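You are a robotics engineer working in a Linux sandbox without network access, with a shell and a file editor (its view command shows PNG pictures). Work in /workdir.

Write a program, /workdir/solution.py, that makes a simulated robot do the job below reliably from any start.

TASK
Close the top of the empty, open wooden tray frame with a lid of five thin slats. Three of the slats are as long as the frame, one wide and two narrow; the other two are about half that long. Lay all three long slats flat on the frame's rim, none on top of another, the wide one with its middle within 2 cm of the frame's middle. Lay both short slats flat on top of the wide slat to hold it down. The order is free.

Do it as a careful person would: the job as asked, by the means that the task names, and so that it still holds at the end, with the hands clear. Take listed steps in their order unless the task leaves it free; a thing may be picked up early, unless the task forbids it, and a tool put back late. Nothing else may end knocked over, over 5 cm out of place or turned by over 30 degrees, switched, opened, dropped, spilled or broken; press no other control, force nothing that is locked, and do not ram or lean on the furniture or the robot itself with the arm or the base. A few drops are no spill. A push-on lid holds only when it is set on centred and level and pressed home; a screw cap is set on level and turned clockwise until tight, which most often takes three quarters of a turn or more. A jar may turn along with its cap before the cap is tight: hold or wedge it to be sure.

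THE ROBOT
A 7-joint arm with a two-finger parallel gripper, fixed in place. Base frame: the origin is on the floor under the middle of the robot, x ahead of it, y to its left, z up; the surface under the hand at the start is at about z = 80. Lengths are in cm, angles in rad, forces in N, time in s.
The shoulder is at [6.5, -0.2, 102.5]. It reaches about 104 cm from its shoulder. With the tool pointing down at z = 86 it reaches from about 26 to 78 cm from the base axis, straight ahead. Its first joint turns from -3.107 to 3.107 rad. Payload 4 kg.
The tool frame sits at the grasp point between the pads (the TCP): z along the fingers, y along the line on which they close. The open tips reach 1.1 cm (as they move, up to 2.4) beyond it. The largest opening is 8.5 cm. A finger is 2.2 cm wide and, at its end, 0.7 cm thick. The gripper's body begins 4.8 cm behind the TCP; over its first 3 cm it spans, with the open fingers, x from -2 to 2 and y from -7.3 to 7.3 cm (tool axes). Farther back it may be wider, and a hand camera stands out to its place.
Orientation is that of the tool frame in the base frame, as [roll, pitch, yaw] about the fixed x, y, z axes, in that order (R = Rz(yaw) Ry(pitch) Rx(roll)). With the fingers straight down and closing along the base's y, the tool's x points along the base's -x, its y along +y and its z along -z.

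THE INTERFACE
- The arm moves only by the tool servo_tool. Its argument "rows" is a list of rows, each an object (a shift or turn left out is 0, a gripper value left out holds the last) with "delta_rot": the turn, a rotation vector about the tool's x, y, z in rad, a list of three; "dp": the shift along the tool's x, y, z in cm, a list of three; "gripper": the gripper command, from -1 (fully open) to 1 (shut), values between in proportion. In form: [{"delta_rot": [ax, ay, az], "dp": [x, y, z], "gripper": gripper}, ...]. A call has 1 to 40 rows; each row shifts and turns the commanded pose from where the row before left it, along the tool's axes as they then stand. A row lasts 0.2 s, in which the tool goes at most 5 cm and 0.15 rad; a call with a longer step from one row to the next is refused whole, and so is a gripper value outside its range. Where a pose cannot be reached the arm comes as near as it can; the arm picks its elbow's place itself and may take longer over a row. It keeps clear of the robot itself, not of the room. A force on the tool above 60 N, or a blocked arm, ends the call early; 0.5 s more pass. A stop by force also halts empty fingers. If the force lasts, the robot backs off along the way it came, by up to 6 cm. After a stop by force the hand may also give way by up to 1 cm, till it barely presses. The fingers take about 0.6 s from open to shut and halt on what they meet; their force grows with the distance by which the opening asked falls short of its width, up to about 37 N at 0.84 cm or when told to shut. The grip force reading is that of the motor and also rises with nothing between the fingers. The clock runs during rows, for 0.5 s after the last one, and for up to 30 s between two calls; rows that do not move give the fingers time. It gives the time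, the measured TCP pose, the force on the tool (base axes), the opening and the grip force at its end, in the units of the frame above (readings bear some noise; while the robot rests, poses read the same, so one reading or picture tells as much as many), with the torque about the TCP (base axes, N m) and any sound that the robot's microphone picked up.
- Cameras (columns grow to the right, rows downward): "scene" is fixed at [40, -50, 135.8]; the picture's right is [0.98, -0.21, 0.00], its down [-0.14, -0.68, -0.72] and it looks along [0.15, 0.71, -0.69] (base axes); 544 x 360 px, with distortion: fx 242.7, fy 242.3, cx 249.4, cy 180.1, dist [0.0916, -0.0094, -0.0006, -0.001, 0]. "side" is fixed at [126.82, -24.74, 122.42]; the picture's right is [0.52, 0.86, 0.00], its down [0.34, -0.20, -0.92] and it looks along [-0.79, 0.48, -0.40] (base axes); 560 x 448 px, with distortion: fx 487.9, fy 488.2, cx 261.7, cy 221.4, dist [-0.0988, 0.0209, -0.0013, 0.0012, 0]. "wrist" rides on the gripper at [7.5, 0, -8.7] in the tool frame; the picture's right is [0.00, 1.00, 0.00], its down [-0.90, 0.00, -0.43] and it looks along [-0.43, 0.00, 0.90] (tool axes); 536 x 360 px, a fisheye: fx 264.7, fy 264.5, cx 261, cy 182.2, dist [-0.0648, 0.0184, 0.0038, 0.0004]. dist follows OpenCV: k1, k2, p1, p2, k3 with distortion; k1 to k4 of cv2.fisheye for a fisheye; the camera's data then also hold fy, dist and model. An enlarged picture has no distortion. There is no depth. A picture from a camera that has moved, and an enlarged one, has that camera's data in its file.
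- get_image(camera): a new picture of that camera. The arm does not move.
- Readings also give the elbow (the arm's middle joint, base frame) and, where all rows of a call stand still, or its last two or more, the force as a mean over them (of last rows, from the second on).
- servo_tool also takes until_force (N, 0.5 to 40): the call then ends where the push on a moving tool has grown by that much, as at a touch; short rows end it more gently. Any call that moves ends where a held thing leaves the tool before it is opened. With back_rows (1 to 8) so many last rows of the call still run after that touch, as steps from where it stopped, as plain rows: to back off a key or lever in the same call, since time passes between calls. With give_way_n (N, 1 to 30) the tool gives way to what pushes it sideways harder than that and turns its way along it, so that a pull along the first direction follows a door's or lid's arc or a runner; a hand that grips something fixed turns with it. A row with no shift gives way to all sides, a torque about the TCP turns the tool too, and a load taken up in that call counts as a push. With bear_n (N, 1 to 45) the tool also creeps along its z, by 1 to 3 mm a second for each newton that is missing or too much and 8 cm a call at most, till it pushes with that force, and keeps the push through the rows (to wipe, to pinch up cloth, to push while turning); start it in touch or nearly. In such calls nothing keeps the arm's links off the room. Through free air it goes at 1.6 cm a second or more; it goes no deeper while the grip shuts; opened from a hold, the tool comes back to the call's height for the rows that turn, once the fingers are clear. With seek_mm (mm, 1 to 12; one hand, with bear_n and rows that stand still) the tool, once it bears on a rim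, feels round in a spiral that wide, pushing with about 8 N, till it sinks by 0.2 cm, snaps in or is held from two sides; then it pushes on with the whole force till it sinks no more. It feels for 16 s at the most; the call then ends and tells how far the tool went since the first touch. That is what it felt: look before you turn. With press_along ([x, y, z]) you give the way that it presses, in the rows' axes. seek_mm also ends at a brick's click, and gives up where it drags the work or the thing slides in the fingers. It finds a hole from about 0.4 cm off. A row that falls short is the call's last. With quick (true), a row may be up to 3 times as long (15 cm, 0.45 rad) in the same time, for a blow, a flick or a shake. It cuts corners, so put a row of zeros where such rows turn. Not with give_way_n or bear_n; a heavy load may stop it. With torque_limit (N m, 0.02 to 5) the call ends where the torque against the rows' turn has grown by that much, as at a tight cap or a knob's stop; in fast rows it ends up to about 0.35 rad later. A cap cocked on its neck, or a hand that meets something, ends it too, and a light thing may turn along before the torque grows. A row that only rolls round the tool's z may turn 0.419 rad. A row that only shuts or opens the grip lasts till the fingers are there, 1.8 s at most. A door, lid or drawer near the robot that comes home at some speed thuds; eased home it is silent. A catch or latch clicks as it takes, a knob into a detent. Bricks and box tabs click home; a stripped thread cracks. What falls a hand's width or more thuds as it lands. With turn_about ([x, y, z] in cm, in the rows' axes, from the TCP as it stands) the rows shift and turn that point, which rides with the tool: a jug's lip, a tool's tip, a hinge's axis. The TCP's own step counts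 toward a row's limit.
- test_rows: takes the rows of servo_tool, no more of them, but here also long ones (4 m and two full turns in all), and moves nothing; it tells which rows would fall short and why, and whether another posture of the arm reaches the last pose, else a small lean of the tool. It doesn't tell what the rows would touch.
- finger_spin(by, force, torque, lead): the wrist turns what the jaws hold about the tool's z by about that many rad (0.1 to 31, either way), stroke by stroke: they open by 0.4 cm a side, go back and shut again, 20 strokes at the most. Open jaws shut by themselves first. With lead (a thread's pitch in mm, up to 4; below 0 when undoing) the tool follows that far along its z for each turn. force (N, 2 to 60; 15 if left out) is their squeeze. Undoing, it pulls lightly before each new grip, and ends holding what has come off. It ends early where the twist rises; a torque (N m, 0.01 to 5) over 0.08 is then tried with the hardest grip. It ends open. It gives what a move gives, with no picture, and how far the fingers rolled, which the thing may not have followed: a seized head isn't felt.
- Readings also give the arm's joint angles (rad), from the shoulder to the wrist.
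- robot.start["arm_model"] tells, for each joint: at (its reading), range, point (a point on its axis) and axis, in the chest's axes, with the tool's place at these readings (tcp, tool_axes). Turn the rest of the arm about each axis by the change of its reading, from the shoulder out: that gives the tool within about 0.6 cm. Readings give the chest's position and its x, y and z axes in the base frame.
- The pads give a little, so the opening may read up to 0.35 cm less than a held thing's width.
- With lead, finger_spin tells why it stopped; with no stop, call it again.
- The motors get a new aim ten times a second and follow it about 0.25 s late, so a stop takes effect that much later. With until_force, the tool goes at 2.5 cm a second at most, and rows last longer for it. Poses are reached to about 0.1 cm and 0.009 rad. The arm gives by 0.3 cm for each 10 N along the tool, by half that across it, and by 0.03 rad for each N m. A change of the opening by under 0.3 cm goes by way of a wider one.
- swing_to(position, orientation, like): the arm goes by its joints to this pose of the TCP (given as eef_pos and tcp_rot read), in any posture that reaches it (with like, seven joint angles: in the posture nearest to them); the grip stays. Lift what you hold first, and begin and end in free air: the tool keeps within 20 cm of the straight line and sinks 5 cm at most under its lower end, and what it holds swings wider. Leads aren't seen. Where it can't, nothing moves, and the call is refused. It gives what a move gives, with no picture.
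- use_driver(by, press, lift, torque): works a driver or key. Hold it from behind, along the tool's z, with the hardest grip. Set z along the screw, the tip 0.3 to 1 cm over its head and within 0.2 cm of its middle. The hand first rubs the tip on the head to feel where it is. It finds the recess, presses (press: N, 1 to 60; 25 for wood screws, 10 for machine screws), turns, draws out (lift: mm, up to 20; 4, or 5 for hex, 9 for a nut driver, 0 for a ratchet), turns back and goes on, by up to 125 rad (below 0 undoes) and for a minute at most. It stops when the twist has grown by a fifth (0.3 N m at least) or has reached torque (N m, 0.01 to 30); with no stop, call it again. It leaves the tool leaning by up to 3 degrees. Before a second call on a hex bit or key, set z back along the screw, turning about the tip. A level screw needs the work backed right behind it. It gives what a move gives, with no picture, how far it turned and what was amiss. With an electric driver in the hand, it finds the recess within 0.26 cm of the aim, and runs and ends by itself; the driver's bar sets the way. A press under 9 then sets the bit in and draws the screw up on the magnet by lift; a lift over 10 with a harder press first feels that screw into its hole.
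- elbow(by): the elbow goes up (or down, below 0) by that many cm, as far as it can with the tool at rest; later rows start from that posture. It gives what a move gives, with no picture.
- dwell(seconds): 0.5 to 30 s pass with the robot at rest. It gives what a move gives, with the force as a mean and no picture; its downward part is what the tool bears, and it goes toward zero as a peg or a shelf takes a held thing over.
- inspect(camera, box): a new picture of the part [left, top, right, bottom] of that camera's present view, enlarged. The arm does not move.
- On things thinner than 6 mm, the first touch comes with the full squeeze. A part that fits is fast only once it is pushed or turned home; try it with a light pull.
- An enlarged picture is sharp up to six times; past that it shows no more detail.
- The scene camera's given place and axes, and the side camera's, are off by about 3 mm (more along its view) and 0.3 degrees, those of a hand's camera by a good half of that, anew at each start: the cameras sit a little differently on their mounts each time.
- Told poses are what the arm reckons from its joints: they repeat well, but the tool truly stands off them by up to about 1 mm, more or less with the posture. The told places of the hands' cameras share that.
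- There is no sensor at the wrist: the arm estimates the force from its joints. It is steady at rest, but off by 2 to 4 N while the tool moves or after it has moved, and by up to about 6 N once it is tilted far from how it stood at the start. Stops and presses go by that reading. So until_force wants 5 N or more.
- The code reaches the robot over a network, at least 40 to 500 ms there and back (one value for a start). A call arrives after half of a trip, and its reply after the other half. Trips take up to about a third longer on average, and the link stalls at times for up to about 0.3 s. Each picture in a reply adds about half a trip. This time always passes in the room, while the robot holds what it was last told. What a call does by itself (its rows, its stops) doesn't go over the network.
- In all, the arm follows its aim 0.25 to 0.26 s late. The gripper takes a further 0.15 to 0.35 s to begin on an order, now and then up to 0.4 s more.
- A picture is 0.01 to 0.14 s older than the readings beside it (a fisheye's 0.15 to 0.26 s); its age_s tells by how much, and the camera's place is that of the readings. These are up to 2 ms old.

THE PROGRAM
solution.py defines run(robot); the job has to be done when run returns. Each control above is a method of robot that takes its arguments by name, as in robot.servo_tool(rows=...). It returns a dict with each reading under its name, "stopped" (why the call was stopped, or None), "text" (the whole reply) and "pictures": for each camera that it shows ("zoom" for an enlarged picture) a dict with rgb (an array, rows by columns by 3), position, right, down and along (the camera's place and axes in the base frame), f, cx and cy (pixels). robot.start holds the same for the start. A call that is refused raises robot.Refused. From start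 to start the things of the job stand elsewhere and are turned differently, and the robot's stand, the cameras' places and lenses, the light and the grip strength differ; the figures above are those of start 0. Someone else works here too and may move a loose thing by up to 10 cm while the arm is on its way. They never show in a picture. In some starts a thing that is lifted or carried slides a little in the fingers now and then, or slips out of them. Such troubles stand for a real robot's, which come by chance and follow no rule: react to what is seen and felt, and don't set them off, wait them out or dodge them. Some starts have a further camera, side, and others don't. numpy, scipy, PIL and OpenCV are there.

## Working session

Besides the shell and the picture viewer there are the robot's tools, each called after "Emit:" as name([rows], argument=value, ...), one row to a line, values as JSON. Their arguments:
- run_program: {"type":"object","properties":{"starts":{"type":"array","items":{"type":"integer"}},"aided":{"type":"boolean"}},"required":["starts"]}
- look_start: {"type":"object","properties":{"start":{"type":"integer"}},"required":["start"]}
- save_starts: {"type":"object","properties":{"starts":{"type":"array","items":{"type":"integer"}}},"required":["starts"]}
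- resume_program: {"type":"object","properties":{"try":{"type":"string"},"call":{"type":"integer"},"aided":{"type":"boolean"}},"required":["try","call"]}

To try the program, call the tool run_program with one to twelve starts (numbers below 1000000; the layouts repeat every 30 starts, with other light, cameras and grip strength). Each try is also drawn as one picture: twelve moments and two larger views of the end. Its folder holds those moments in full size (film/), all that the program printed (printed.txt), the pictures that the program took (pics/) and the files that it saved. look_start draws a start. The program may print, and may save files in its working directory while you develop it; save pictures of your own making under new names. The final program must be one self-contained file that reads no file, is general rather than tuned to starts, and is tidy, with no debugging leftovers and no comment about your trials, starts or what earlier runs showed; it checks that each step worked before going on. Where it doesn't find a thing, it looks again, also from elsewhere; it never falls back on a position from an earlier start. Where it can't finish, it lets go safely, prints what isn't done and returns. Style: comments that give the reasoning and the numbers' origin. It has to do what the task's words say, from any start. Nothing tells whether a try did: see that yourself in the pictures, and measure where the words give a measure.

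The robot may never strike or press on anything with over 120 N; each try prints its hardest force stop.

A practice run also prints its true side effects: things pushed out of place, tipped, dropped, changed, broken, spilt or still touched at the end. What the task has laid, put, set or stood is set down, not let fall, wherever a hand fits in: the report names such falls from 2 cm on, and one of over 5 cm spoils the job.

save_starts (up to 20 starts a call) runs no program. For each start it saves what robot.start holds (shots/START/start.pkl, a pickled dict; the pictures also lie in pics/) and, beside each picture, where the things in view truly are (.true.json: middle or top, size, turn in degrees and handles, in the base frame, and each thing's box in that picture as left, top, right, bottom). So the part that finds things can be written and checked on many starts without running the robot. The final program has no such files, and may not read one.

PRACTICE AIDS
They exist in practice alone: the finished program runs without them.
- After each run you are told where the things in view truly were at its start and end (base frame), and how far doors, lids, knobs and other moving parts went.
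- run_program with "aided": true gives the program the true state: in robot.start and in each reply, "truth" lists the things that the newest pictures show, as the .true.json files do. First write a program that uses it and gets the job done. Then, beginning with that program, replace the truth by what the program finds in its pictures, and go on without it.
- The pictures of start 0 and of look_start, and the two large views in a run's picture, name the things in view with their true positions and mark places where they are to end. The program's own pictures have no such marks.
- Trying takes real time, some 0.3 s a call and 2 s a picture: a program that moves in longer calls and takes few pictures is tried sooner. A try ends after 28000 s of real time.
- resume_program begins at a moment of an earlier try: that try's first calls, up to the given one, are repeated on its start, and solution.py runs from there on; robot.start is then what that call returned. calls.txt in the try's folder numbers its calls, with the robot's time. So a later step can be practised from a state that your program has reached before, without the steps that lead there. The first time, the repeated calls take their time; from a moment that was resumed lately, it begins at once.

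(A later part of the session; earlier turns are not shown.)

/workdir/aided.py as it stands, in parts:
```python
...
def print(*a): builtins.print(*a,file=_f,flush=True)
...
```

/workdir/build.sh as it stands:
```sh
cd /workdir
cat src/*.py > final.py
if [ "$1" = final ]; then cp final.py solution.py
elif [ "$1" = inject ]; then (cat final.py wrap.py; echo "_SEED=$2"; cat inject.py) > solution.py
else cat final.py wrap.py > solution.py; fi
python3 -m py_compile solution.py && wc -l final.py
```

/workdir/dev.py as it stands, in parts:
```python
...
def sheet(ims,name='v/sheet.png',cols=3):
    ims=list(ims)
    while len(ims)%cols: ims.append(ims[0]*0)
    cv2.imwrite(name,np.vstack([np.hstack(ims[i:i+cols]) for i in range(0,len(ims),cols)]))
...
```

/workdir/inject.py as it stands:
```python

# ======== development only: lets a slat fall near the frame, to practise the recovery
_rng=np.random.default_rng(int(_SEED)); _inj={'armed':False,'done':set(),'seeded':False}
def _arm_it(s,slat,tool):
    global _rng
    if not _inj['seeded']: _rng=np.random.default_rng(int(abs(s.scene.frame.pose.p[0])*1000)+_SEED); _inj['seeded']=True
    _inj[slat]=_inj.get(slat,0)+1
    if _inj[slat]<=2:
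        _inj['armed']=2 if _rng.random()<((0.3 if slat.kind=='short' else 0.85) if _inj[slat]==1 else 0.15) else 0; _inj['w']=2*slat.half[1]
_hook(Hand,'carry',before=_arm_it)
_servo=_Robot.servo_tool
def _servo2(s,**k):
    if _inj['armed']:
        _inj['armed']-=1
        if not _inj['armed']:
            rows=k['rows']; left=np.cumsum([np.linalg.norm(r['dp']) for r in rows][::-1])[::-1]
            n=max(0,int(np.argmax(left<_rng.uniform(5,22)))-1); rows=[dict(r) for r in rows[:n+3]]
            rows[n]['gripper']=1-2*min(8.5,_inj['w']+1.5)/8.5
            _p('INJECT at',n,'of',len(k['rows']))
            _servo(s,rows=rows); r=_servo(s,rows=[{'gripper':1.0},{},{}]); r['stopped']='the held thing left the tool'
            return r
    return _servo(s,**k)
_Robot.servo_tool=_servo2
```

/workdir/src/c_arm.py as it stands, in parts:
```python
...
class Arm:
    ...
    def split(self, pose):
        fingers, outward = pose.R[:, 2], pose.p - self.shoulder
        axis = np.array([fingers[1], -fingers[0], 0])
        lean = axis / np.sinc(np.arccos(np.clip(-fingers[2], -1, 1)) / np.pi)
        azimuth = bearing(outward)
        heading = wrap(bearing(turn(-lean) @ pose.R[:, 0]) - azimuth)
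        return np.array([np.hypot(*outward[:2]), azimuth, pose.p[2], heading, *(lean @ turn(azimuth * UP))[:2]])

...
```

Emit:
run_program(starts=[130,131,132,133,134,135,136,137,138,139], aided=false)

```text
start 130: the program ran to its end; ended at 268 s after 110 calls; force stops 0; side effects: none; picture: runs/021_start130/film.png
truly, at the start (base frame, cm): long slat middle [84.5, 22.0, 80.6], turned 74.0 degrees; tray frame middle [46.7, 39.6, 82.3], turned 135.0 degrees; long slat middle [61.1, 24.3, 80.6], turned -155.0 degrees; wide slat middle [14.4, 50.6, 80.6], turned 135.0 degrees; short slat middle [42.7, 15.6, 80.6], turned -43.0 degrees; short slat middle [32.6, 30.5, 80.6], turned -23.0 degrees; dry leaf middle [38.8, 62.8, 80.5], turned 71.0 degrees; dry leaf middle [54.9, 51.8, 80.3], turned 78.0 degrees; dry leaf middle [53.0, 58.9, 80.5], turned -16.0 degrees
truly, at the end (base frame, cm): long slat middle [43.2, 35.9, 85.2], turned -45.0 degrees; tray frame middle [46.7, 39.6, 82.3], turned 135.0 degrees; long slat middle [50.7, 43.3, 85.2], turned 135.0 degrees; wide slat middle [47.0, 39.6, 85.2], turned -45.0 degrees; short slat middle [51.5, 34.8, 86.4], turned -45.0 degrees; short slat middle [42.0, 44.4, 86.4], turned 135.0 degrees; dry leaf middle [54.9, 51.8, 80.3], turned 78.0 degrees; dry leaf middle [53.0, 58.9, 80.5], turned -16.0 degrees; dry leaf middle [38.8, 62.8, 80.5], turned 71.0 degrees; dry leaf middle [75.6, 31.8, 80.2], turned 66.0 degrees; dry leaf middle [65.9, 62.5, 80.4], turned -178.0 degrees; dry leaf middle [77.8, 47.8, 80.5], turned 106.0 degrees; dry leaf middle [51.7, 70.5, 80.2], turned 36.0 degrees; dry leaf middle [67.8, 64.9, 80.7], turned -78.0 degrees; dry leaf middle [63.1, 73.3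, 80.3], turned 164.0 degrees; dry leaf middle [70.8, 69.5, 80.4], turned 82.0 degrees
The lid is laid.

start 131: the program ran to its end; ended at 245 s after 132 calls; force stops 0; side effects: leaf was pushed out of place; picture: runs/021_start131/film.png
truly, at the start (base frame, cm): long slat middle [91.3, 19.0, 80.6], turned 58.0 degrees; tray frame middle [53.7, 39.6, 82.3], turned 135.0 degrees; long slat middle [63.5, 4.7, 80.6], turned 174.0 degrees; wide slat middle [14.1, 44.5, 80.6], turned 135.0 degrees; short slat middle [53.0, 18.3, 80.6], turned 62.0 degrees; short slat middle [32.8, 34.1, 80.6], turned -120.0 degrees
truly, at the end (base frame, cm): long slat middle [50.1, 35.9, 85.2], turned -45.0 degrees; tray frame middle [53.7, 39.6, 82.3], turned 135.0 degrees; long slat middle [57.5, 43.5, 85.2], turned 135.0 degrees; wide slat middle [53.8, 39.7, 85.2], turned 135.0 degrees; short slat middle [58.6, 34.9, 86.4], turned -45.0 degrees; short slat middle [49.1, 44.4, 86.4], turned -45.0 degrees; dry leaf middle [62.0, 51.8, 80.3], turned 78.0 degrees; dry leaf middle [60.1, 58.9, 80.5], turned -16.0 degrees; dry leaf middle [77.4, 37.5, 80.2], turned -100.0 degrees; dry leaf middle [45.9, 62.8, 80.5], turned 71.0 degrees; dry leaf middle [50.4, 65.7, 80.2], turned 70.0 degrees; dry leaf middle [72.9, 62.5, 80.4], turned -178.0 degrees; dry leaf middle [84.9, 47.8, 80.5], turned 106.0 degrees; dry leaf middle [58.7, 70.5, 80.2], turned 36.0 degrees; dry leaf middle [74.8, 64.9, 80.7], turned -78.0 degrees; dry leaf middle [70.2, 73.3, 80.3], turned 164.0 degrees
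Setback with a narrow slat: the slat slipped out of the fingers
The lid is laid.

start 132: the program ran to its end; ended at 248 s after 123 calls; force stops 0; side effects: none; picture: runs/021_start132/film.png
truly, at the start (base frame, cm): long slat middle [79.5, 12.4, 80.6], turned -36.0 degrees; tray frame middle [50.2, 36.1, 82.3], turned 135.0 degrees; long slat middle [58.5, 9.7, 80.6], turned 142.0 degrees; wide slat middle [34.4, 73.0, 80.6], turned 135.0 degrees; short slat middle [51.9, -0.6, 80.6], turned -61.0 degrees; short slat middle [25.2, 36.2, 80.6], turned 58.0 degrees; dry leaf middle [79.2, 28.3, 80.2], turned 66.0 degrees
truly, at the end (base frame, cm): long slat middle [46.4, 32.4, 85.2], turned -45.0 degrees; tray frame middle [50.2, 36.1, 82.3], turned 135.0 degrees; long slat middle [54.1, 39.8, 85.2], turned 135.0 degrees; wide slat middle [50.3, 36.1, 85.2], turned -45.0 degrees; short slat middle [55.0, 31.4, 86.4], turned -45.0 degrees; short slat middle [45.4, 41.0, 86.4], turned 135.0 degrees; dry leaf middle [58.4, 48.3, 80.3], turned 78.0 degrees; dry leaf middle [56.5, 55.4, 80.5], turned -16.0 degrees; dry leaf middle [42.3, 59.3, 80.5], turned 71.0 degrees; dry leaf middle [79.2, 28.3, 80.2], turned 66.0 degrees; dry leaf middle [69.4, 59.0, 80.4], turned -178.0 degrees; dry leaf middle [81.4, 44.3, 80.5], turned 106.0 degrees; dry leaf middle [55.2, 66.9, 80.2], turned 36.0 degrees; dry leaf middle [71.3, 61.3, 80.7], turned -78.0 degrees; dry leaf middle [66.6, 69.8, 80.3], turned 164.0 degrees; dry leaf middle [74.3, 65.9, 80.4], turned 82.0 degrees
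Setback with a short slat: the slat slipped out of the fingers
The lid is laid.

start 133: the program ran to its end; ended at 265 s after 128 calls; force stops 0; side effects: none; picture: runs/021_start133/film.png
truly, at the start (base frame, cm): long slat middle [87.8, 20.8, 80.6], turned -45.0 degrees; tray frame middle [51.8, 27.9, 82.3], turned 153.0 degrees; long slat middle [63.5, -8.1, 80.6], turned -22.0 degrees; wide slat middle [35.2, 68.4, 80.6], turned 135.0 degrees; short slat middle [25.9, 22.6, 80.6], turned 138.0 degrees; short slat middle [17.0, 36.3, 80.6], turned -161.0 degrees; dry leaf middle [42.3, 52.2, 80.5], turned 71.0 degrees; pencil middle [12.7, 69.3, 80.4], turned 138.0 degrees; dry leaf middle [56.5, 48.3, 80.5], turned -16.0 degrees
truly, at the end (base frame, cm): long slat middle [49.2, 23.4, 85.2], turned -27.0 degrees; tray frame middle [51.8, 27.9, 82.3], turned 152.0 degrees; long slat middle [54.1, 32.8, 85.2], turned -27.0 degrees; wide slat middle [51.6, 28.1, 85.2], turned -27.0 degrees; short slat middle [57.5, 25.0, 86.4], turned -27.0 degrees; short slat middle [45.7, 31.2, 86.4], turned 153.0 degrees; dry leaf middle [58.4, 41.2, 80.3], turned 78.0 degrees; dry leaf middle [56.5, 48.3, 80.5], turned -16.0 degrees; dry leaf middle [79.2, 21.2, 80.2], turned 66.0 degrees; dry leaf middle [42.3, 52.2, 80.5], turned 71.0 degrees; dry leaf middle [69.4, 51.9, 80.4], turned -178.0 degrees; dry leaf middle [81.4, 37.2, 80.5], turned 106.0 degrees; dry leaf middle [71.3, 54.3, 80.7], turned -78.0 degrees; dry leaf middle [55.2, 59.8, 80.2], turned 36.0 degrees; dry leaf middle [66.6, 62.7, 80.3], turned 164.0 degrees; dry leaf middle [74.3, 58.9, 80.4], turned 82.0 degrees
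Setback with a wide slat: the arm fell short of a pose
Setback with a wide slat: the arm fell short of a pose
The lid is laid.

start 134: the program ran to its end; ended at 242 s after 117 calls; force stops 0; side effects: none; picture: runs/021_start134/film.png
truly, at the start (base frame, cm): long slat middle [68.7, 1.0, 80.6], turned 107.0 degrees; tray frame middle [53.7, 39.6, 82.3], turned 135.0 degrees; long slat middle [55.6, 13.6, 80.6], turned -136.0 degrees; wide slat middle [16.8, 47.6, 80.6], turned 135.0 degrees; short slat middle [37.5, 29.3, 80.6], turned 91.0 degrees; short slat middle [33.9, 55.6, 80.6], turned -173.0 degrees
truly, at the end (base frame, cm): long slat middle [50.1, 35.8, 85.2], turned 135.0 degrees; tray frame middle [53.7, 39.6, 82.3], turned 135.0 degrees; long slat middle [57.7, 43.2, 85.2], turned 135.0 degrees; wide slat middle [53.8, 39.6, 85.2], turned -45.0 degrees; short slat middle [58.4, 34.9, 86.4], turned -45.0 degrees; short slat middle [48.8, 44.5, 86.4], turned -45.0 degrees; dry leaf middle [62.0, 51.8, 80.3], turned 78.0 degrees; dry leaf middle [60.1, 58.9, 80.5], turned -16.0 degrees; dry leaf middle [45.9, 62.8, 80.5], turned 71.0 degrees; dry leaf middle [82.7, 31.8, 80.2], turned 66.0 degrees; dry leaf middle [72.9, 62.5, 80.4], turned -178.0 degrees; dry leaf middle [84.9, 47.8, 80.5], turned 106.0 degrees; dry leaf middle [58.7, 70.5, 80.2], turned 36.0 degrees; dry leaf middle [74.8, 64.9, 80.7], turned -78.0 degrees; dry leaf middle [70.2, 73.3, 80.3], turned 164.0 degrees; dry leaf middle [77.8, 69.5, 80.4], turned 82.0 degrees
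The lid is laid.

start 135: the program ran to its end; ended at 224 s after 123 calls; force stops 0; side effects: none; picture: runs/021_start135/film.png
truly, at the start (base frame, cm): long slat middle [73.9, -19.8, 80.6], turned 3.0 degrees; tray frame middle [55.3, 28.4, 82.3], turned 85.0 degrees; long slat middle [36.3, -1.9, 80.6], turned -41.0 degrees; wide slat middle [59.2, 56.6, 80.6], turned 90.0 degrees; short slat middle [33.5, 22.9, 80.6], turned 144.0 degrees; short slat middle [37.3, 48.6, 80.6], turned -103.0 degrees
truly, at the end (base frame, cm): long slat middle [50.1, 28.9, 85.2], turned 86.0 degrees; tray frame middle [55.3, 28.4, 82.3], turned 85.0 degrees; long slat middle [60.7, 28.1, 85.2], turned 85.0 degrees; wide slat middle [55.4, 28.5, 85.2], turned 85.0 degrees; short slat middle [54.7, 21.8, 86.4], turned -95.0 degrees; short slat middle [55.9, 35.0, 86.4], turned -95.0 degrees; dry leaf middle [70.4, 27.8, 80.3], turned 33.0 degrees; dry leaf middle [74.1, 34.2, 80.5], turned -61.0 degrees; dry leaf middle [66.8, 47.0, 80.5], turned 26.0 degrees; dry leaf middle [72.1, 45.9, 80.2], turned 25.0 degrees; dry leaf middle [81.3, 43.3, 80.2], turned -9.0 degrees; dry leaf middle [85.8, 27.7, 80.4], turned 137.0 degrees; dry leaf middle [88.8, 28.0, 80.7], turned -123.0 degrees; dry leaf middle [71.0, -1.0, 80.2], turned 21.0 degrees; dry leaf middle [83.8, 8.8, 80.5], turned 61.0 degrees; dry leaf middle [91.4, 37.2, 80.3], turned 119.0 degrees
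Setback with a short slat: the slat slipped out of the fingers
The lid is laid.

start 136: the program ran to its end; ended at 235 s after 124 calls; force stops 0; side effects: none; picture: runs/021_start136/film.png
truly, at the start (base frame, cm): long slat middle [70.6, 14.1, 80.6], turned 152.0 degrees; tray frame middle [25.3, 32.1, 82.3], turned 124.0 degrees; long slat middle [47.3, 10.1, 80.6], turned 18.0 degrees; wide slat middle [23.7, 55.4, 80.6], turned 135.0 degrees; short slat middle [33.9, 14.8, 80.6], turned -129.0 degrees; short slat middle [9.5, 47.4, 80.6], turned 105.0 degrees; dry leaf middle [51.4, 48.3, 80.3], turned 78.0 degrees; dry leaf middle [72.1, 28.3, 80.2], turned 66.0 degrees; dry leaf middle [49.4, 55.4, 80.5], turned -16.0 degrees; dry leaf middle [35.2, 59.3, 80.5], turned 71.0 degrees; dry leaf middle [74.3, 44.3, 80.5], turned 106.0 degrees; dry leaf middle [39.8, 62.2, 80.2], turned 70.0 degrees; dry leaf middle [62.3, 59.0, 80.4], turned -178.0 degrees
truly, at the end (base frame, cm): long slat middle [21.0, 29.2, 85.2], turned -56.0 degrees; tray frame middle [25.3, 32.1, 82.3], turned 124.0 degrees; long slat middle [29.7, 35.3, 85.2], turned 124.0 degrees; wide slat middle [25.3, 32.3, 85.2], turned 124.0 degrees; short slat middle [29.0, 26.7, 86.4], turned -55.0 degrees; short slat middle [21.5, 37.7, 86.4], turned 125.0 degrees; dry leaf middle [35.2, 59.3, 80.5], turned 71.0 degrees; dry leaf middle [51.4, 48.3, 80.3], turned 78.0 degrees; dry leaf middle [39.8, 62.2, 80.2], turned 70.0 degrees; dry leaf middle [49.4, 55.4, 80.5], turned -16.0 degrees
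Setback with a narrow slat: the slat slipped out of the fingers
The lid is laid.

start 137: the program ran to its end; ended at 258 s after 110 calls; force stops 0; side effects: none; picture: runs/021_start137/film.png
truly, at the start (base frame, cm): long slat middle [77.2, 8.3, 80.6], turned -26.0 degrees; tray frame middle [51.0, 37.4, 82.3], turned 132.0 degrees; long slat middle [52.5, 2.1, 80.6], turned -53.0 degrees; wide slat middle [16.2, 51.1, 80.6], turned 135.0 degrees; short slat middle [37.3, 18.0, 80.6], turned 47.0 degrees; short slat middle [27.3, 28.8, 80.6], turned 16.0 degrees
truly, at the end (base frame, cm): long slat middle [47.1, 33.7, 85.2], turned -48.0 degrees; tray frame middle [51.0, 37.4, 82.3], turned 132.0 degrees; long slat middle [54.9, 41.0, 85.2], turned -48.0 degrees; wide slat middle [51.0, 37.4, 85.2], turned -48.0 degrees; short slat middle [55.5, 32.4, 86.4], turned -48.0 degrees; short slat middle [46.4, 42.4, 86.4], turned 132.0 degrees; dry leaf middle [58.4, 48.3, 80.3], turned 78.0 degrees; dry leaf middle [56.5, 55.4, 80.5], turned -16.0 degrees; dry leaf middle [42.3, 59.3, 80.5], turned 71.0 degrees; dry leaf middle [46.9, 62.2, 80.2], turned 70.0 degrees; dry leaf middle [69.4, 59.0, 80.4], turned -178.0 degrees; dry leaf middle [79.2, 28.3, 80.2], turned 66.0 degrees; dry leaf middle [81.4, 44.3, 80.5], turned 106.0 degrees; dry leaf middle [55.2, 66.9, 80.2], turned 36.0 degrees; dry leaf middle [71.3, 61.3, 80.7], turned -78.0 degrees; dry leaf middle [66.6, 69.8, 80.3], turned 164.0 degrees
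The lid is laid.

start 138: the program ran to its end; ended at 251 s after 110 calls; force stops 0; side effects: none; picture: runs/021_start138/film.png
truly, at the start (base frame, cm): long slat middle [70.9, 12.0, 80.6], turned 160.0 degrees; tray frame middle [46.7, 32.5, 82.3], turned 135.0 degrees; long slat middle [62.1, -1.8, 80.6], turned 112.0 degrees; wide slat middle [30.2, 52.5, 80.6], turned 135.0 degrees; short slat middle [43.3, 12.0, 80.6], turned 33.0 degrees; short slat middle [20.0, 40.8, 80.6], turned -19.0 degrees
truly, at the end (base frame, cm): long slat middle [43.0, 28.7, 85.2], turned 135.0 degrees; tray frame middle [46.7, 32.5, 82.3], turned 135.0 degrees; long slat middle [50.5, 36.2, 85.2], turned 135.0 degrees; wide slat middle [46.8, 32.4, 85.2], turned -45.0 degrees; short slat middle [51.2, 27.3, 86.4], turned -45.0 degrees; short slat middle [41.5, 36.9, 86.4], turned -45.0 degrees; dry leaf middle [54.9, 44.7, 80.3], turned 78.0 degrees; dry leaf middle [53.0, 51.9, 80.5], turned -16.0 degrees; dry leaf middle [38.8, 55.8, 80.5], turned 71.0 degrees; dry leaf middle [43.3, 58.7, 80.2], turned 70.0 degrees; dry leaf middle [75.6, 24.7, 80.2], turned 66.0 degrees; dry leaf middle [65.9, 55.4, 80.4], turned -178.0 degrees; dry leaf middle [77.8, 40.8, 80.5], turned 106.0 degrees; dry leaf middle [51.7, 63.4, 80.2], turned 36.0 degrees; dry leaf middle [67.8, 57.8, 80.7], turned -78.0 degrees; dry leaf middle [63.1, 66.2, 80.3], turned 164.0 degrees
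The lid is laid.

start 139: the program ran to its end; ended at 299 s after 126 calls; force stops 0; side effects: none; picture: runs/021_start139/film.png
truly, at the start (base frame, cm): long slat middle [62.0, -6.2, 80.6], turned -47.0 degrees; tray frame middle [64.3, 33.0, 82.3], turned 140.0 degrees; long slat middle [49.6, 7.7, 80.6], turned -134.0 degrees; wide slat middle [18.9, 51.8, 80.6], turned 135.0 degrees; short slat middle [41.9, 25.6, 80.6], turned 98.0 degrees; short slat middle [23.6, 24.0, 80.6], turned -61.0 degrees; dry leaf middle [38.8, 55.7, 80.5], turned 71.0 degrees; dry leaf middle [54.9, 44.7, 80.3], turned 78.0 degrees; dry leaf middle [53.0, 51.9, 80.5], turned -16.0 degrees; dry leaf middle [43.3, 58.7, 80.2], turned 70.0 degrees; dry leaf middle [51.7, 63.4, 80.2], turned 36.0 degrees; dry leaf middle [65.9, 55.4, 80.4], turned -178.0 degrees
truly, at the end (base frame, cm): long slat middle [61.1, 28.9, 85.2], turned -40.0 degrees; tray frame middle [64.3, 33.0, 82.3], turned 140.0 degrees; long slat middle [68.0, 37.0, 85.2], turned 140.0 degrees; wide slat middle [64.7, 32.8, 85.2], turned -40.0 degrees; short slat middle [69.7, 28.5, 86.4], turned -40.0 degrees; short slat middle [59.4, 37.3, 86.4], turned 139.0 degrees; dry leaf middle [75.6, 24.7, 80.2], turned 66.0 degrees; dry leaf middle [77.8, 40.8, 80.5], turned 106.0 degrees; dry leaf middle [53.0, 51.9, 80.5], turned -16.0 degrees; dry leaf middle [65.9, 55.4, 80.4], turned -178.0 degrees; dry leaf middle [67.8, 57.8, 80.7], turned -78.0 degrees; dry leaf middle [82.4, 52.2, 80.4], turned 160.0 degrees; dry leaf middle [78.2, 56.2, 80.4], turned -55.0 degrees; dry leaf middle [85.0, 53.5, 80.4], turned 134.0 degrees; dry leaf middle [92.8, 44.0, 80.4], turned -41.0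 degrees; dry leaf middle [81.2, 57.6, 80.2], turned 50.0 degrees
Setback with a wide slat: the slat slipped out of the fingers
The lid is laid.
```

```bash
cd /workdir && cp solution.py good_021.py && sh build.sh
```

```text
1168 final.py
```

Emit:
run_program(starts=[131,133], aided=true)

```text
start 131: the program ran to its end; ended at 234 s after 123 calls; force stops 0; side effects: none; picture: runs/022_start131/film.png
truly, at the start (base frame, cm): long slat middle [91.3, 19.0, 80.6], turned 58.0 degrees; tray frame middle [53.7, 39.6, 82.3], turned 135.0 degrees; long slat middle [63.5, 4.7, 80.6], turned 174.0 degrees; wide slat middle [14.1, 44.5, 80.6], turned 135.0 degrees; short slat middle [53.0, 18.3, 80.6], turned 62.0 degrees; short slat middle [32.8, 34.1, 80.6], turned -120.0 degrees
truly, at the end (base frame, cm): long slat middle [50.0, 36.0, 85.2], turned -45.0 degrees; tray frame middle [53.7, 39.6, 82.3], turned 135.0 degrees; long slat middle [57.7, 43.3, 85.2], turned 135.0 degrees; wide slat middle [53.9, 39.5, 85.2], turned -45.0 degrees; short slat middle [58.6, 34.8, 86.4], turned -45.0 degrees; short slat middle [49.1, 44.4, 86.4], turned -45.0 degrees; dry leaf middle [62.0, 51.8, 80.3], turned 78.0 degrees; dry leaf middle [60.1, 58.9, 80.5], turned -16.0 degrees; dry leaf middle [45.9, 62.8, 80.5], turned 71.0 degrees; dry leaf middle [50.4, 65.7, 80.2], turned 70.0 degrees; dry leaf middle [82.7, 31.8, 80.2], turned 66.0 degrees; dry leaf middle [72.9, 62.5, 80.4], turned -178.0 degrees; dry leaf middle [84.9, 47.8, 80.5], turned 106.0 degrees; dry leaf middle [58.7, 70.5, 80.2], turned 36.0 degrees; dry leaf middle [74.8, 64.9, 80.7], turned -78.0 degrees; dry leaf middle [70.2, 73.3, 80.3], turned 164.0 degrees
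Setback with a short slat: the slat slipped out of the fingers
The lid is laid.

start 133: the program ran to its end; ended at 283 s after 142 calls; force stops 0; side effects: none; picture: runs/022_start133/film.png
truly, at the start (base frame, cm): long slat middle [87.8, 20.8, 80.6], turned -45.0 degrees; tray frame middle [51.8, 27.9, 82.3], turned 153.0 degrees; long slat middle [63.5, -8.1, 80.6], turned -22.0 degrees; wide slat middle [35.2, 68.4, 80.6], turned 135.0 degrees; short slat middle [25.9, 22.6, 80.6], turned 138.0 degrees; short slat middle [17.0, 36.3, 80.6], turned -161.0 degrees; dry leaf middle [42.3, 52.2, 80.5], turned 71.0 degrees; pencil middle [12.7, 69.3, 80.4], turned 138.0 degrees; dry leaf middle [56.5, 48.3, 80.5], turned -16.0 degrees
truly, at the end (base frame, cm): long slat middle [49.4, 23.2, 85.2], turned -29.0 degrees; tray frame middle [51.8, 27.9, 82.3], turned 152.0 degrees; long slat middle [54.4, 32.6, 85.2], turned -29.0 degrees; wide slat middle [51.9, 28.0, 85.2], turned -29.0 degrees; short slat middle [57.8, 24.8, 86.4], turned -28.0 degrees; short slat middle [46.1, 31.2, 86.4], turned 152.0 degrees; dry leaf middle [58.4, 41.2, 80.3], turned 78.0 degrees; dry leaf middle [56.5, 48.3, 80.5], turned -16.0 degrees; dry leaf middle [79.2, 21.2, 80.2], turned 66.0 degrees; dry leaf middle [42.3, 52.2, 80.5], turned 71.0 degrees; dry leaf middle [69.4, 51.9, 80.4], turned -178.0 degrees; dry leaf middle [81.4, 37.2, 80.5], turned 106.0 degrees; dry leaf middle [71.3, 54.3, 80.7], turned -78.0 degrees; dry leaf middle [55.2, 59.8, 80.2], turned 36.0 degrees; dry leaf middle [66.6, 62.7, 80.3], turned 164.0 degrees; dry leaf middle [74.3, 58.9, 80.4], turned 82.0 degrees
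Setback with a wide slat: the slat slipped out of the fingers
Setback with a short slat: the slat slipped out of the fingers
The lid is laid.
```

View /workdir/runs/021_start131/film.png

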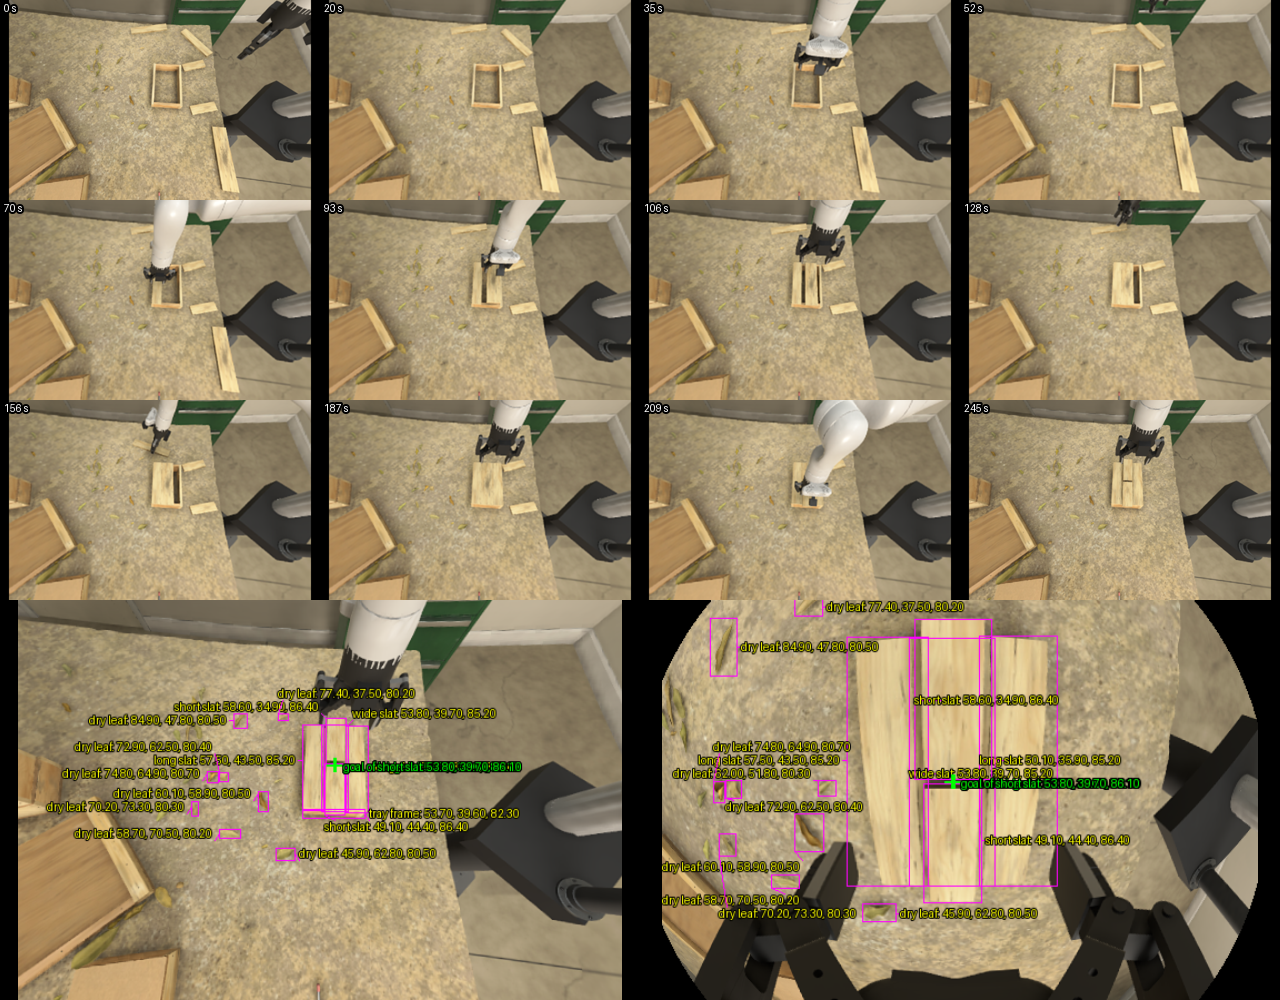

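```bash
cd /workdir && sed -n 55,85p runs/021_start131/calls.txt | tr '\n' ';'; echo; cat runs/021_start133/calls.txt | sed -n 28,80p | tr '\n' ';'; echo; python - <<'EOF'
import glob,json,numpy as np
from PIL import Image,ImageDraw
for run in ('021_start131','021_start133'):
    fs=sorted(glob.glob(f'/workdir/runs/{run}/pics/*_wrist.png'))
    print([(f.split('/')[-1][:3],np.round(json.load(open(f[:-3]+'json'))['position']).astype(int).tolist()) for f in fs])
EOF
```

```text
55 110.2 s servo_tool;56 112.5 s servo_tool;57 115.1 s servo_tool;58 115.8 s servo_tool;59 117.2 s servo_tool;60 120.8 s servo_tool;61 120.8 s get_image;62 126.1 s servo_tool;63 126.1 s get_image;64 128.4 s servo_tool;65 128.5 s get_image;66 129.6 s servo_tool;67 131.5 s servo_tool;68 133.6 s servo_tool;69 135.2 s servo_tool;70 138.2 s servo_tool;71 139.7 s servo_tool;72 139.8 s get_image;73 143.2 s servo_tool;74 143.3 s get_image;75 146.9 s servo_tool;76 147.0 s get_image;77 150.9 s servo_tool;78 151.0 s get_image;79 152.8 s servo_tool;80 152.9 s get_image;81 154.1 s servo_tool;82 156.1 s servo_tool;83 157.6 s servo_tool;84 159.3 s servo_tool;85 162.6 s servo_tool;
28 74.2 s get_image;29 75.5 s servo_tool;30 78.5 s servo_tool;31 80.3 s servo_tool;32 81.6 s servo_tool;33 83.6 s servo_tool;34 83.8 s get_image;35 90.4 s servo_tool;36 90.6 s get_image;37 92.9 s servo_tool;38 93.1 s get_image;39 94.5 s servo_tool;40 96.6 s servo_tool;41 98.8 s servo_tool;42 100.7 s servo_tool;43 101.9 s servo_tool;44 103.6 s servo_tool;45 103.9 s get_image;46 107.8 s servo_tool;47 108.0 s get_image;48 114.5 s servo_tool;49 114.7 s get_image;50 121.3 s servo_tool;51 121.5 s get_image;52 123.6 s servo_tool;53 123.8 s get_image;54 125.3 s servo_tool;55 127.4 s servo_tool;56 129.1 s servo_tool;57 130.9 s servo_tool;58 137.2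 s servo_tool;59 137.4 s get_image;60 139.3 s servo_tool;61 141.4 s servo_tool;62 143.1 s servo_tool;63 144.4 s servo_tool;64 146.1 s servo_tool;65 146.3 s get_image;66 150.5 s servo_tool;67 152.8 s servo_tool;68 155.3 s servo_tool;69 156.2 s servo_tool;70 157.7 s servo_tool;71 161.4 s servo_tool;72 161.7 s get_image;73 165.3 s servo_tool;74 165.5 s get_image;75 167.9 s servo_tool;76 168.1 s get_image;77 169.4 s servo_tool;78 171.5 s servo_tool;79 173.7 s servo_tool;80 175.4 s servo_tool;
[('000', [32, 15, 109]), ('004', [48, -20, 139]), ('008', [53, 7, 139]), ('012', [41, 32, 139]), ('016', [16, 46, 139]), ('019', [48, 47, 109]), ('022', [59, 33, 109]), ('024', [73, 4, 104]), ('027', [71, 4, 95]), ('030', [72, 4, 104]), ('033', [79, 3, 104]), ('035', [77, 3, 95]), ('043', [63, 38, 99]), ('050', [60, 33, 109]), ('053', [8, 51, 104]), ('055', [12, 47, 95]), ('063', [50, 41, 100]), ('071', [60, 33, 109]), ('080', [60, 33, 109]), ('082', [85, 24, 104]), ('085', [88, 15, 98]), ('093', [79, 31, 106]), ('095', [81, 29, 106]), ('098', [60, 33, 109]), ('100', [81, 29, 106]), ('102', [82, 29, 96]), ('109', [50, 31, 101]), ('116', [60, 33, 109]), ('125', [60, 33, 109]), ('127', [37, 42, 104]), ('129', [37, 41, 95]), ('136', [44, 50, 100]), ('143', [60, 33, 109]), ('146', [57, 26, 104]), ('148', [58, 29, 95]), ('155', [67, 27, 101]), ('161', [60, 33, 109])]
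[('000', [18, 39, 115]), ('004', [16, 46, 139]), ('008', [40, 32, 139]), ('012', [53, 7, 139]), ('016', [48, -20, 139]), ('020', [29, 41, 139]), ('023', [47, 36, 109]), ('026', [56, 21, 109]), ('028', [72, -11, 104]), ('031', [72, -11, 95]), ('039', [62, 28, 99]), ('046', [60, 24, 109]), ('049', [27, 70, 104]), ('051', [33, 71, 97]), ('060', [27, 70, 105]), ('063', [30, 72, 105]), ('066', [60, 24, 109]), ('069', [30, 72, 104]), ('071', [33, 73, 96]), ('079', [56, 24, 101]), ('086', [60, 24, 109]), ('094', [60, 24, 109]), ('097', [84, 12, 104]), ('099', [84, 22, 98]), ('106', [45, 22, 103]), ('113', [60, 24, 109]), ('121', [60, 24, 109]), ('124', [26, 39, 104]), ('126', [28, 40, 95]), ('133', [56, 26, 100]), ('139', [60, 24, 109]), ('142', [19, 29, 104]), ('144', [20, 28, 95]), ('151', [64, 21, 101]), ('157', [60, 24, 109])]
```

```bash
cd /workdir && python - <<'EOF'
from PIL import Image,ImageDraw
fs=[('021_start131',n) for n in ('082','085','093','095','100','102')]+[('021_start133',n) for n in ('051','060','063')]
W=Image.new('RGB',(536*3,360*3))
for i,(r,n) in enumerate(fs):
    im=Image.open(f'/workdir/runs/{r}/pics/{n}_wrist.png').convert('RGB'); ImageDraw.Draw(im).text((5,5),r+' '+n,fill='yellow')
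    W.paste(im,((i%3)*536,(i//3)*360))
W.save('/workdir/v/sheet.png')
EOF
grep -E -A12 'LAY wide' runs/022_start133/trace.txt | cut -c1-210 | head -50; grep -E -A16 'LAY narrow \(0, -5' runs/022_start131/trace.txt | cut -c1-210
```

```text
   86 LAY wide (0, 0)
   93     #38 rows 29  p [32.88 66.76 95.22] w 8.53 F [-0.4, -0.9, 1.5] q [ 1.1  1.  -0.2  0.7  0.2  1.3  1.1] 
   93   PIC 12 find
   93   LOCATE wide True [35.2  68.46 80.6 ] q 0.88/0.85 n1 err [ 0.04 -0.05  0.  ] -0.0 tilt 0/0
   93   GRASP tilt 20 x -0.7 roll 0 open 7.8 h 1.2 stretch 71.6
   96     #40 rows 6  p [35.54 67.89 86.18] w 7.8 F [-0.6, -0.2, 0.7] q [ 1.   1.2 -0.3  0.4 -0.   1.4  1.3] 
   96   PIC 13 pick
   96   CONFIRM True q 0.89/0.85 n1 err [ 0.14 -0.12  0.  ] 0.0 tilt 0/0
   97     #42 rows 2  p [35.63 68.05 83.86] w 7.8 F [-0.9, -0.3, 0.3] q [ 1.   1.3 -0.3  0.4 -0.   1.4  1.3] 
  100     #43 rows 7 7 p [35.62 68.11 82.33] w 7.8 F [0.1, 0.8, 0.8] q [ 1.   1.3 -0.3  0.4 -0.   1.3  1.3] 
  102     #44 rows 3  p [35.62 68.08 82.36] w 6.0 F [-1.0, 0.1, 0.4] q [ 1.   1.3 -0.3  0.4 -0.   1.3  1.3] 
  104     #45 rows 5  p [35.58 67.99 86.28] w 0.0 F [-0.3, 0.0, 0.0] q [ 1.   1.2 -0.3  0.4 -0.   1.4  1.3] stopped in row 5: the held thing left the tool; the commanded pose is 
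  104 RECOVER wide
--
  114 LAY wide (0, 0)
  121     #51 rows 29  p [32.9  66.51 95.36] w 8.53 F [-2.0, -0.6, 0.8] q [ 1.1  0.9 -0.2  0.7  0.2  1.3  1.1] 
  121   PIC 16 find
  121   LOCATE wide True [35.16 68.31 80.6 ] q 0.88/0.85 n1 err [0.03 0.02 0.  ] 0.1 tilt 0/0
  121   GRASP tilt 20 x -0.7 roll 0 open 7.8 h 1.2 stretch 71.2
  124     #53 rows 6  p [35.65 67.81 86.4 ] w 7.85 F [-0.6, 0.3, 0.2] q [ 1.   1.2 -0.4  0.4  0.   1.4  1.3] 
  124   PIC 17 pick
  124   CONFIRM True q 0.89/0.86 n1 err [ 0.06 -0.01  0.  ] 0.2 tilt 0/0
  125     #55 rows 3  p [35.59 67.9  83.97] w 7.85 F [-0.2, 0.2, 0.3] q [ 1.   1.2 -0.4  0.5  0.   1.4  1.3] 
  128     #56 rows 7 7 p [35.61 67.93 82.34] w 7.85 F [-0.4, 0.1, 0.2] q [ 0.9  1.3 -0.4  0.5  0.   1.3  1.3] 
  129     #57 rows 3  p [35.6  67.93 82.38] w 6.0 F [0.2, 0.3, 0.1] q [ 0.9  1.3 -0.4  0.5  0.   1.3  1.3] 
  131     #58 rows 5  p [35.62 67.86 86.28] w 6.0 F [0.1, 0.3, -0.5] q [ 1.   1.2 -0.4  0.4  0.   1.4  1.3] 
  138     #59 rows 31  p [50.45 26.41 91.02] w 6.0 F [0.4, -1.1, -0.1] q [ 1.1  0.6  0.6  1.7 -0.   0.8 -1.1] 
  112 LAY narrow (0, -5.2)
  117     #55 rows 22  p [85.14 18.94 94.27] w 8.52 F [-1.7, 0.9, 0.7] q [ 0.1  1.  -0.4  0.7  0.4  1.   0.6] 
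  117   PIC 15 find
  117   LOCATE narrow True [91.27 19.08 80.6 ] q 0.88/0.77 n1 err [0.05 0.07 0.  ] 0.0 tilt 0/0
  117   GRASP tilt 40 x -5.4 roll 0 open 6.4 h 0.8 stretch 72.0
  120     #57 rows 8  p [88.36 14.43 86.5 ] w 6.4 F [-1.9, -1.6, -2.1] q [-0.1  1.4 -0.7  0.3  0.1  1.1  1.1] 
  120   PIC 16 pick
  120   CONFIRM True q 0.86/0.58 n1 err [-0.07  0.02  0.  ] 0.1 tilt 0/0
  121     #59 rows 2  p [88.35 14.24 84.06] w 6.4 F [-0.4, 1.5, -0.2] q [-0.1  1.4 -0.7  0.4  0.1  1.1  1.1] 
  123     #60 rows 7 7 p [88.42 14.37 82.49] w 6.4 F [-2.1, 0.3, 0.4] q [-0.1  1.4 -0.7  0.4  0.1  1.1  1.1] 
  124     #61 rows 3  p [88.42 14.37 82.46] w 4.6 F [-2.7, -0.3, 0.5] q [-0.1  1.4 -0.7  0.4  0.1  1.1  1.1] 
  126     #62 rows 5  p [88.38 14.34 86.47] w 4.6 F [-1.8, -1.6, -0.6] q [-0.1  1.4 -0.7  0.3  0.1  1.1  1.1] 
  132     #63 rows 28  p [44.97 38.61 91.53] w 4.6 F [-3.0, -1.0, -2.2] q [ 1.4  0.8  0.4  1.4  0.5  1.1 -2.2] 
  132   PIC 17 lay
  132   FOLLOW False 3 old 0.72 new 0.74 [ 0.13 -0.03] (best 0.74/0.72) n2 err [-0.01  0.06  0.  ] 0.0 tilt 0/0
  132   SET roll 10 [44.97 38.52 87.19]
  134     #65 rows 4  p [45.01 38.54 88.94] w 4.6 F [-1.9, -3.4, -0.5] q [ 1.4  0.8  0.4  1.5  0.5  1.  -2.2] 
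```

View /workdir/v/sheet.png

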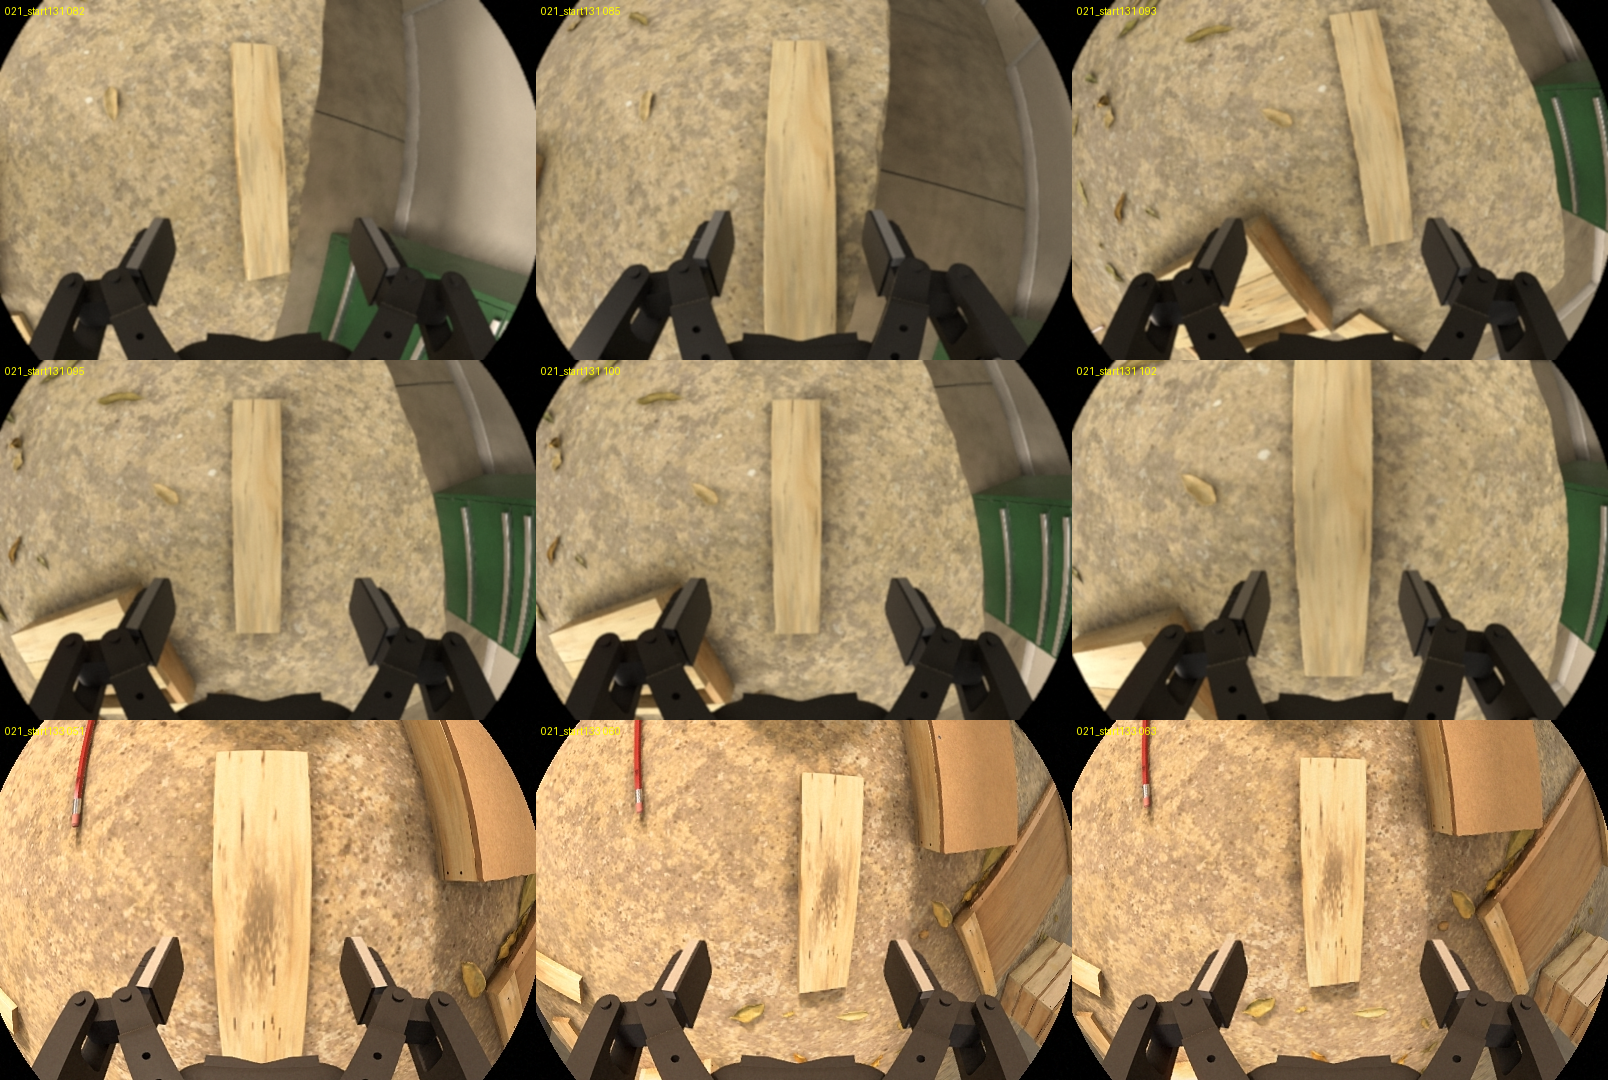

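```bash
cd /workdir && cat > solution.py <<'EOF'
def run(robot):
    t = robot.start["text"]
    print(t[:900])
EOF
```

```text
(no output)
```

Emit:
resume_program(try="021_start133", call=42)

```text
start 133: the program ran to its end; ended at 100 s after 0 calls; force stops 0; side effects: none; picture: runs/023_start133/film.png
truly, at the start (base frame, cm): long slat middle [87.8, 20.8, 80.6], turned -45.0 degrees; tray frame middle [51.8, 27.9, 82.3], turned 153.0 degrees; long slat middle [63.5, -8.1, 80.6], turned -22.0 degrees; wide slat middle [35.2, 68.4, 80.6], turned 135.0 degrees; short slat middle [25.9, 22.6, 80.6], turned 138.0 degrees; short slat middle [17.0, 36.3, 80.6], turned -161.0 degrees; dry leaf middle [42.3, 52.2, 80.5], turned 71.0 degrees; pencil middle [12.7, 69.3, 80.4], turned 138.0 degrees; dry leaf middle [56.5, 48.3, 80.5], turned -16.0 degrees
truly, at the end (base frame, cm): long slat middle [87.8, 20.8, 80.6], turned -45.0 degrees; tray frame middle [51.8, 27.9, 82.3], turned 153.0 degrees; long slat middle [54.1, 32.6, 85.2], turned -28.0 degrees; wide slat middle [38.4, 69.9, 80.6], turned 141.0 degrees; short slat middle [25.9, 22.6, 80.6], turned 138.0 degrees; short slat middle [17.0, 36.3, 80.6], turned -161.0 degrees; dry leaf middle [42.3, 52.2, 80.5], turned 71.0 degrees; dry seed middle [52.9, 74.7, 80.5], turned 145.0 degrees; dry leaf middle [52.8, 78.5, 80.4], turned 3.0 degrees; dry leaf middle [55.2, 59.8, 80.2], turned 36.0 degrees; pencil middle [12.7, 69.3, 80.4], turned 138.0 degrees; tray bottom middle [37.5, 93.8, 84.9], turned 143.0 degrees; dry leaf middle [54.6, 83.9, 80.4], turned 92.0 degrees; tray frame middle [37.5, 93.8, 82.3], turned 143.0 degrees; nail middle [25.9, 93.9, 84.2], turned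 143.0 degrees; dry leaf middle [55.3, 87.8, 80.3], turned 89.0 degrees
time_s: 99.9
eef_pos: [35.39, 67.78, 88.88]
tcp_rot: [-3.142, -0.347, 2.354]
wrist_force: [-0.4, 0.5, 0.6]
torque: [0.0, 0.0, -0.16]
width: 0.0
finger_force: 19.9
joint angles: [0.986, 1.213, -0.229, 0.353, -0.119, 1.491, 1.302]
elbow: [28.18, 32.51, 117.39]
joints allow a turn about the tool's z of: [4.363, -1.745]
chest position: [0.02, 0.0, 102.47]
chest axes: [[1.0, 0.0, 0.0], [0.0, 1.0, 0.0], [0.0, 0.0, 1.0]]
```

Emit:
resume_program(try="021_start133", call=43)

```text
start 133: the program ran to its end; ended at 101 s after 0 calls; force stops 0; side effects: none; picture: runs/024_start133/film.png
truly, at the start (base frame, cm): long slat middle [87.8, 20.8, 80.6], turned -45.0 degrees; tray frame middle [51.8, 27.9, 82.3], turned 153.0 degrees; long slat middle [63.5, -8.1, 80.6], turned -22.0 degrees; wide slat middle [35.2, 68.4, 80.6], turned 135.0 degrees; short slat middle [25.9, 22.6, 80.6], turned 138.0 degrees; short slat middle [17.0, 36.3, 80.6], turned -161.0 degrees; dry leaf middle [42.3, 52.2, 80.5], turned 71.0 degrees; pencil middle [12.7, 69.3, 80.4], turned 138.0 degrees; dry leaf middle [56.5, 48.3, 80.5], turned -16.0 degrees
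truly, at the end (base frame, cm): long slat middle [87.8, 20.8, 80.6], turned -45.0 degrees; tray frame middle [51.8, 27.9, 82.3], turned 153.0 degrees; long slat middle [54.1, 32.6, 85.2], turned -28.0 degrees; wide slat middle [38.4, 69.9, 80.6], turned 141.0 degrees; short slat middle [25.9, 22.6, 80.6], turned 138.0 degrees; short slat middle [17.0, 36.3, 80.6], turned -161.0 degrees; dry leaf middle [42.3, 52.2, 80.5], turned 71.0 degrees; dry seed middle [52.9, 74.7, 80.5], turned 145.0 degrees; dry leaf middle [52.8, 78.5, 80.4], turned 3.0 degrees; dry leaf middle [55.2, 59.8, 80.2], turned 36.0 degrees; pencil middle [12.7, 69.3, 80.4], turned 138.0 degrees; tray bottom middle [37.5, 93.8, 84.9], turned 143.0 degrees; dry leaf middle [54.6, 83.9, 80.4], turned 92.0 degrees; tray frame middle [37.5, 93.8, 82.3], turned 143.0 degrees; nail middle [25.9, 93.9, 84.2], turned 143.0 degrees; dry leaf middle [55.3, 87.8, 80.3], turned 89.0 degrees
time_s: 101.0
eef_pos: [35.34, 67.61, 90.32]
tcp_rot: [-3.142, -0.347, 2.354]
wrist_force: [-1.5, 0.5, -0.5]
torque: [0.04, -0.14, -0.1]
width: 0.0
finger_force: 19.9
joint angles: [0.988, 1.204, -0.23, 0.325, -0.12, 1.524, 1.293]
elbow: [27.98, 32.41, 117.69]
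joints allow a turn about the tool's z of: [4.363, -1.745]
chest position: [0.02, 0.0, 102.47]
chest axes: [[1.0, 0.0, 0.0], [0.0, 1.0, 0.0], [0.0, 0.0, 1.0]]
```

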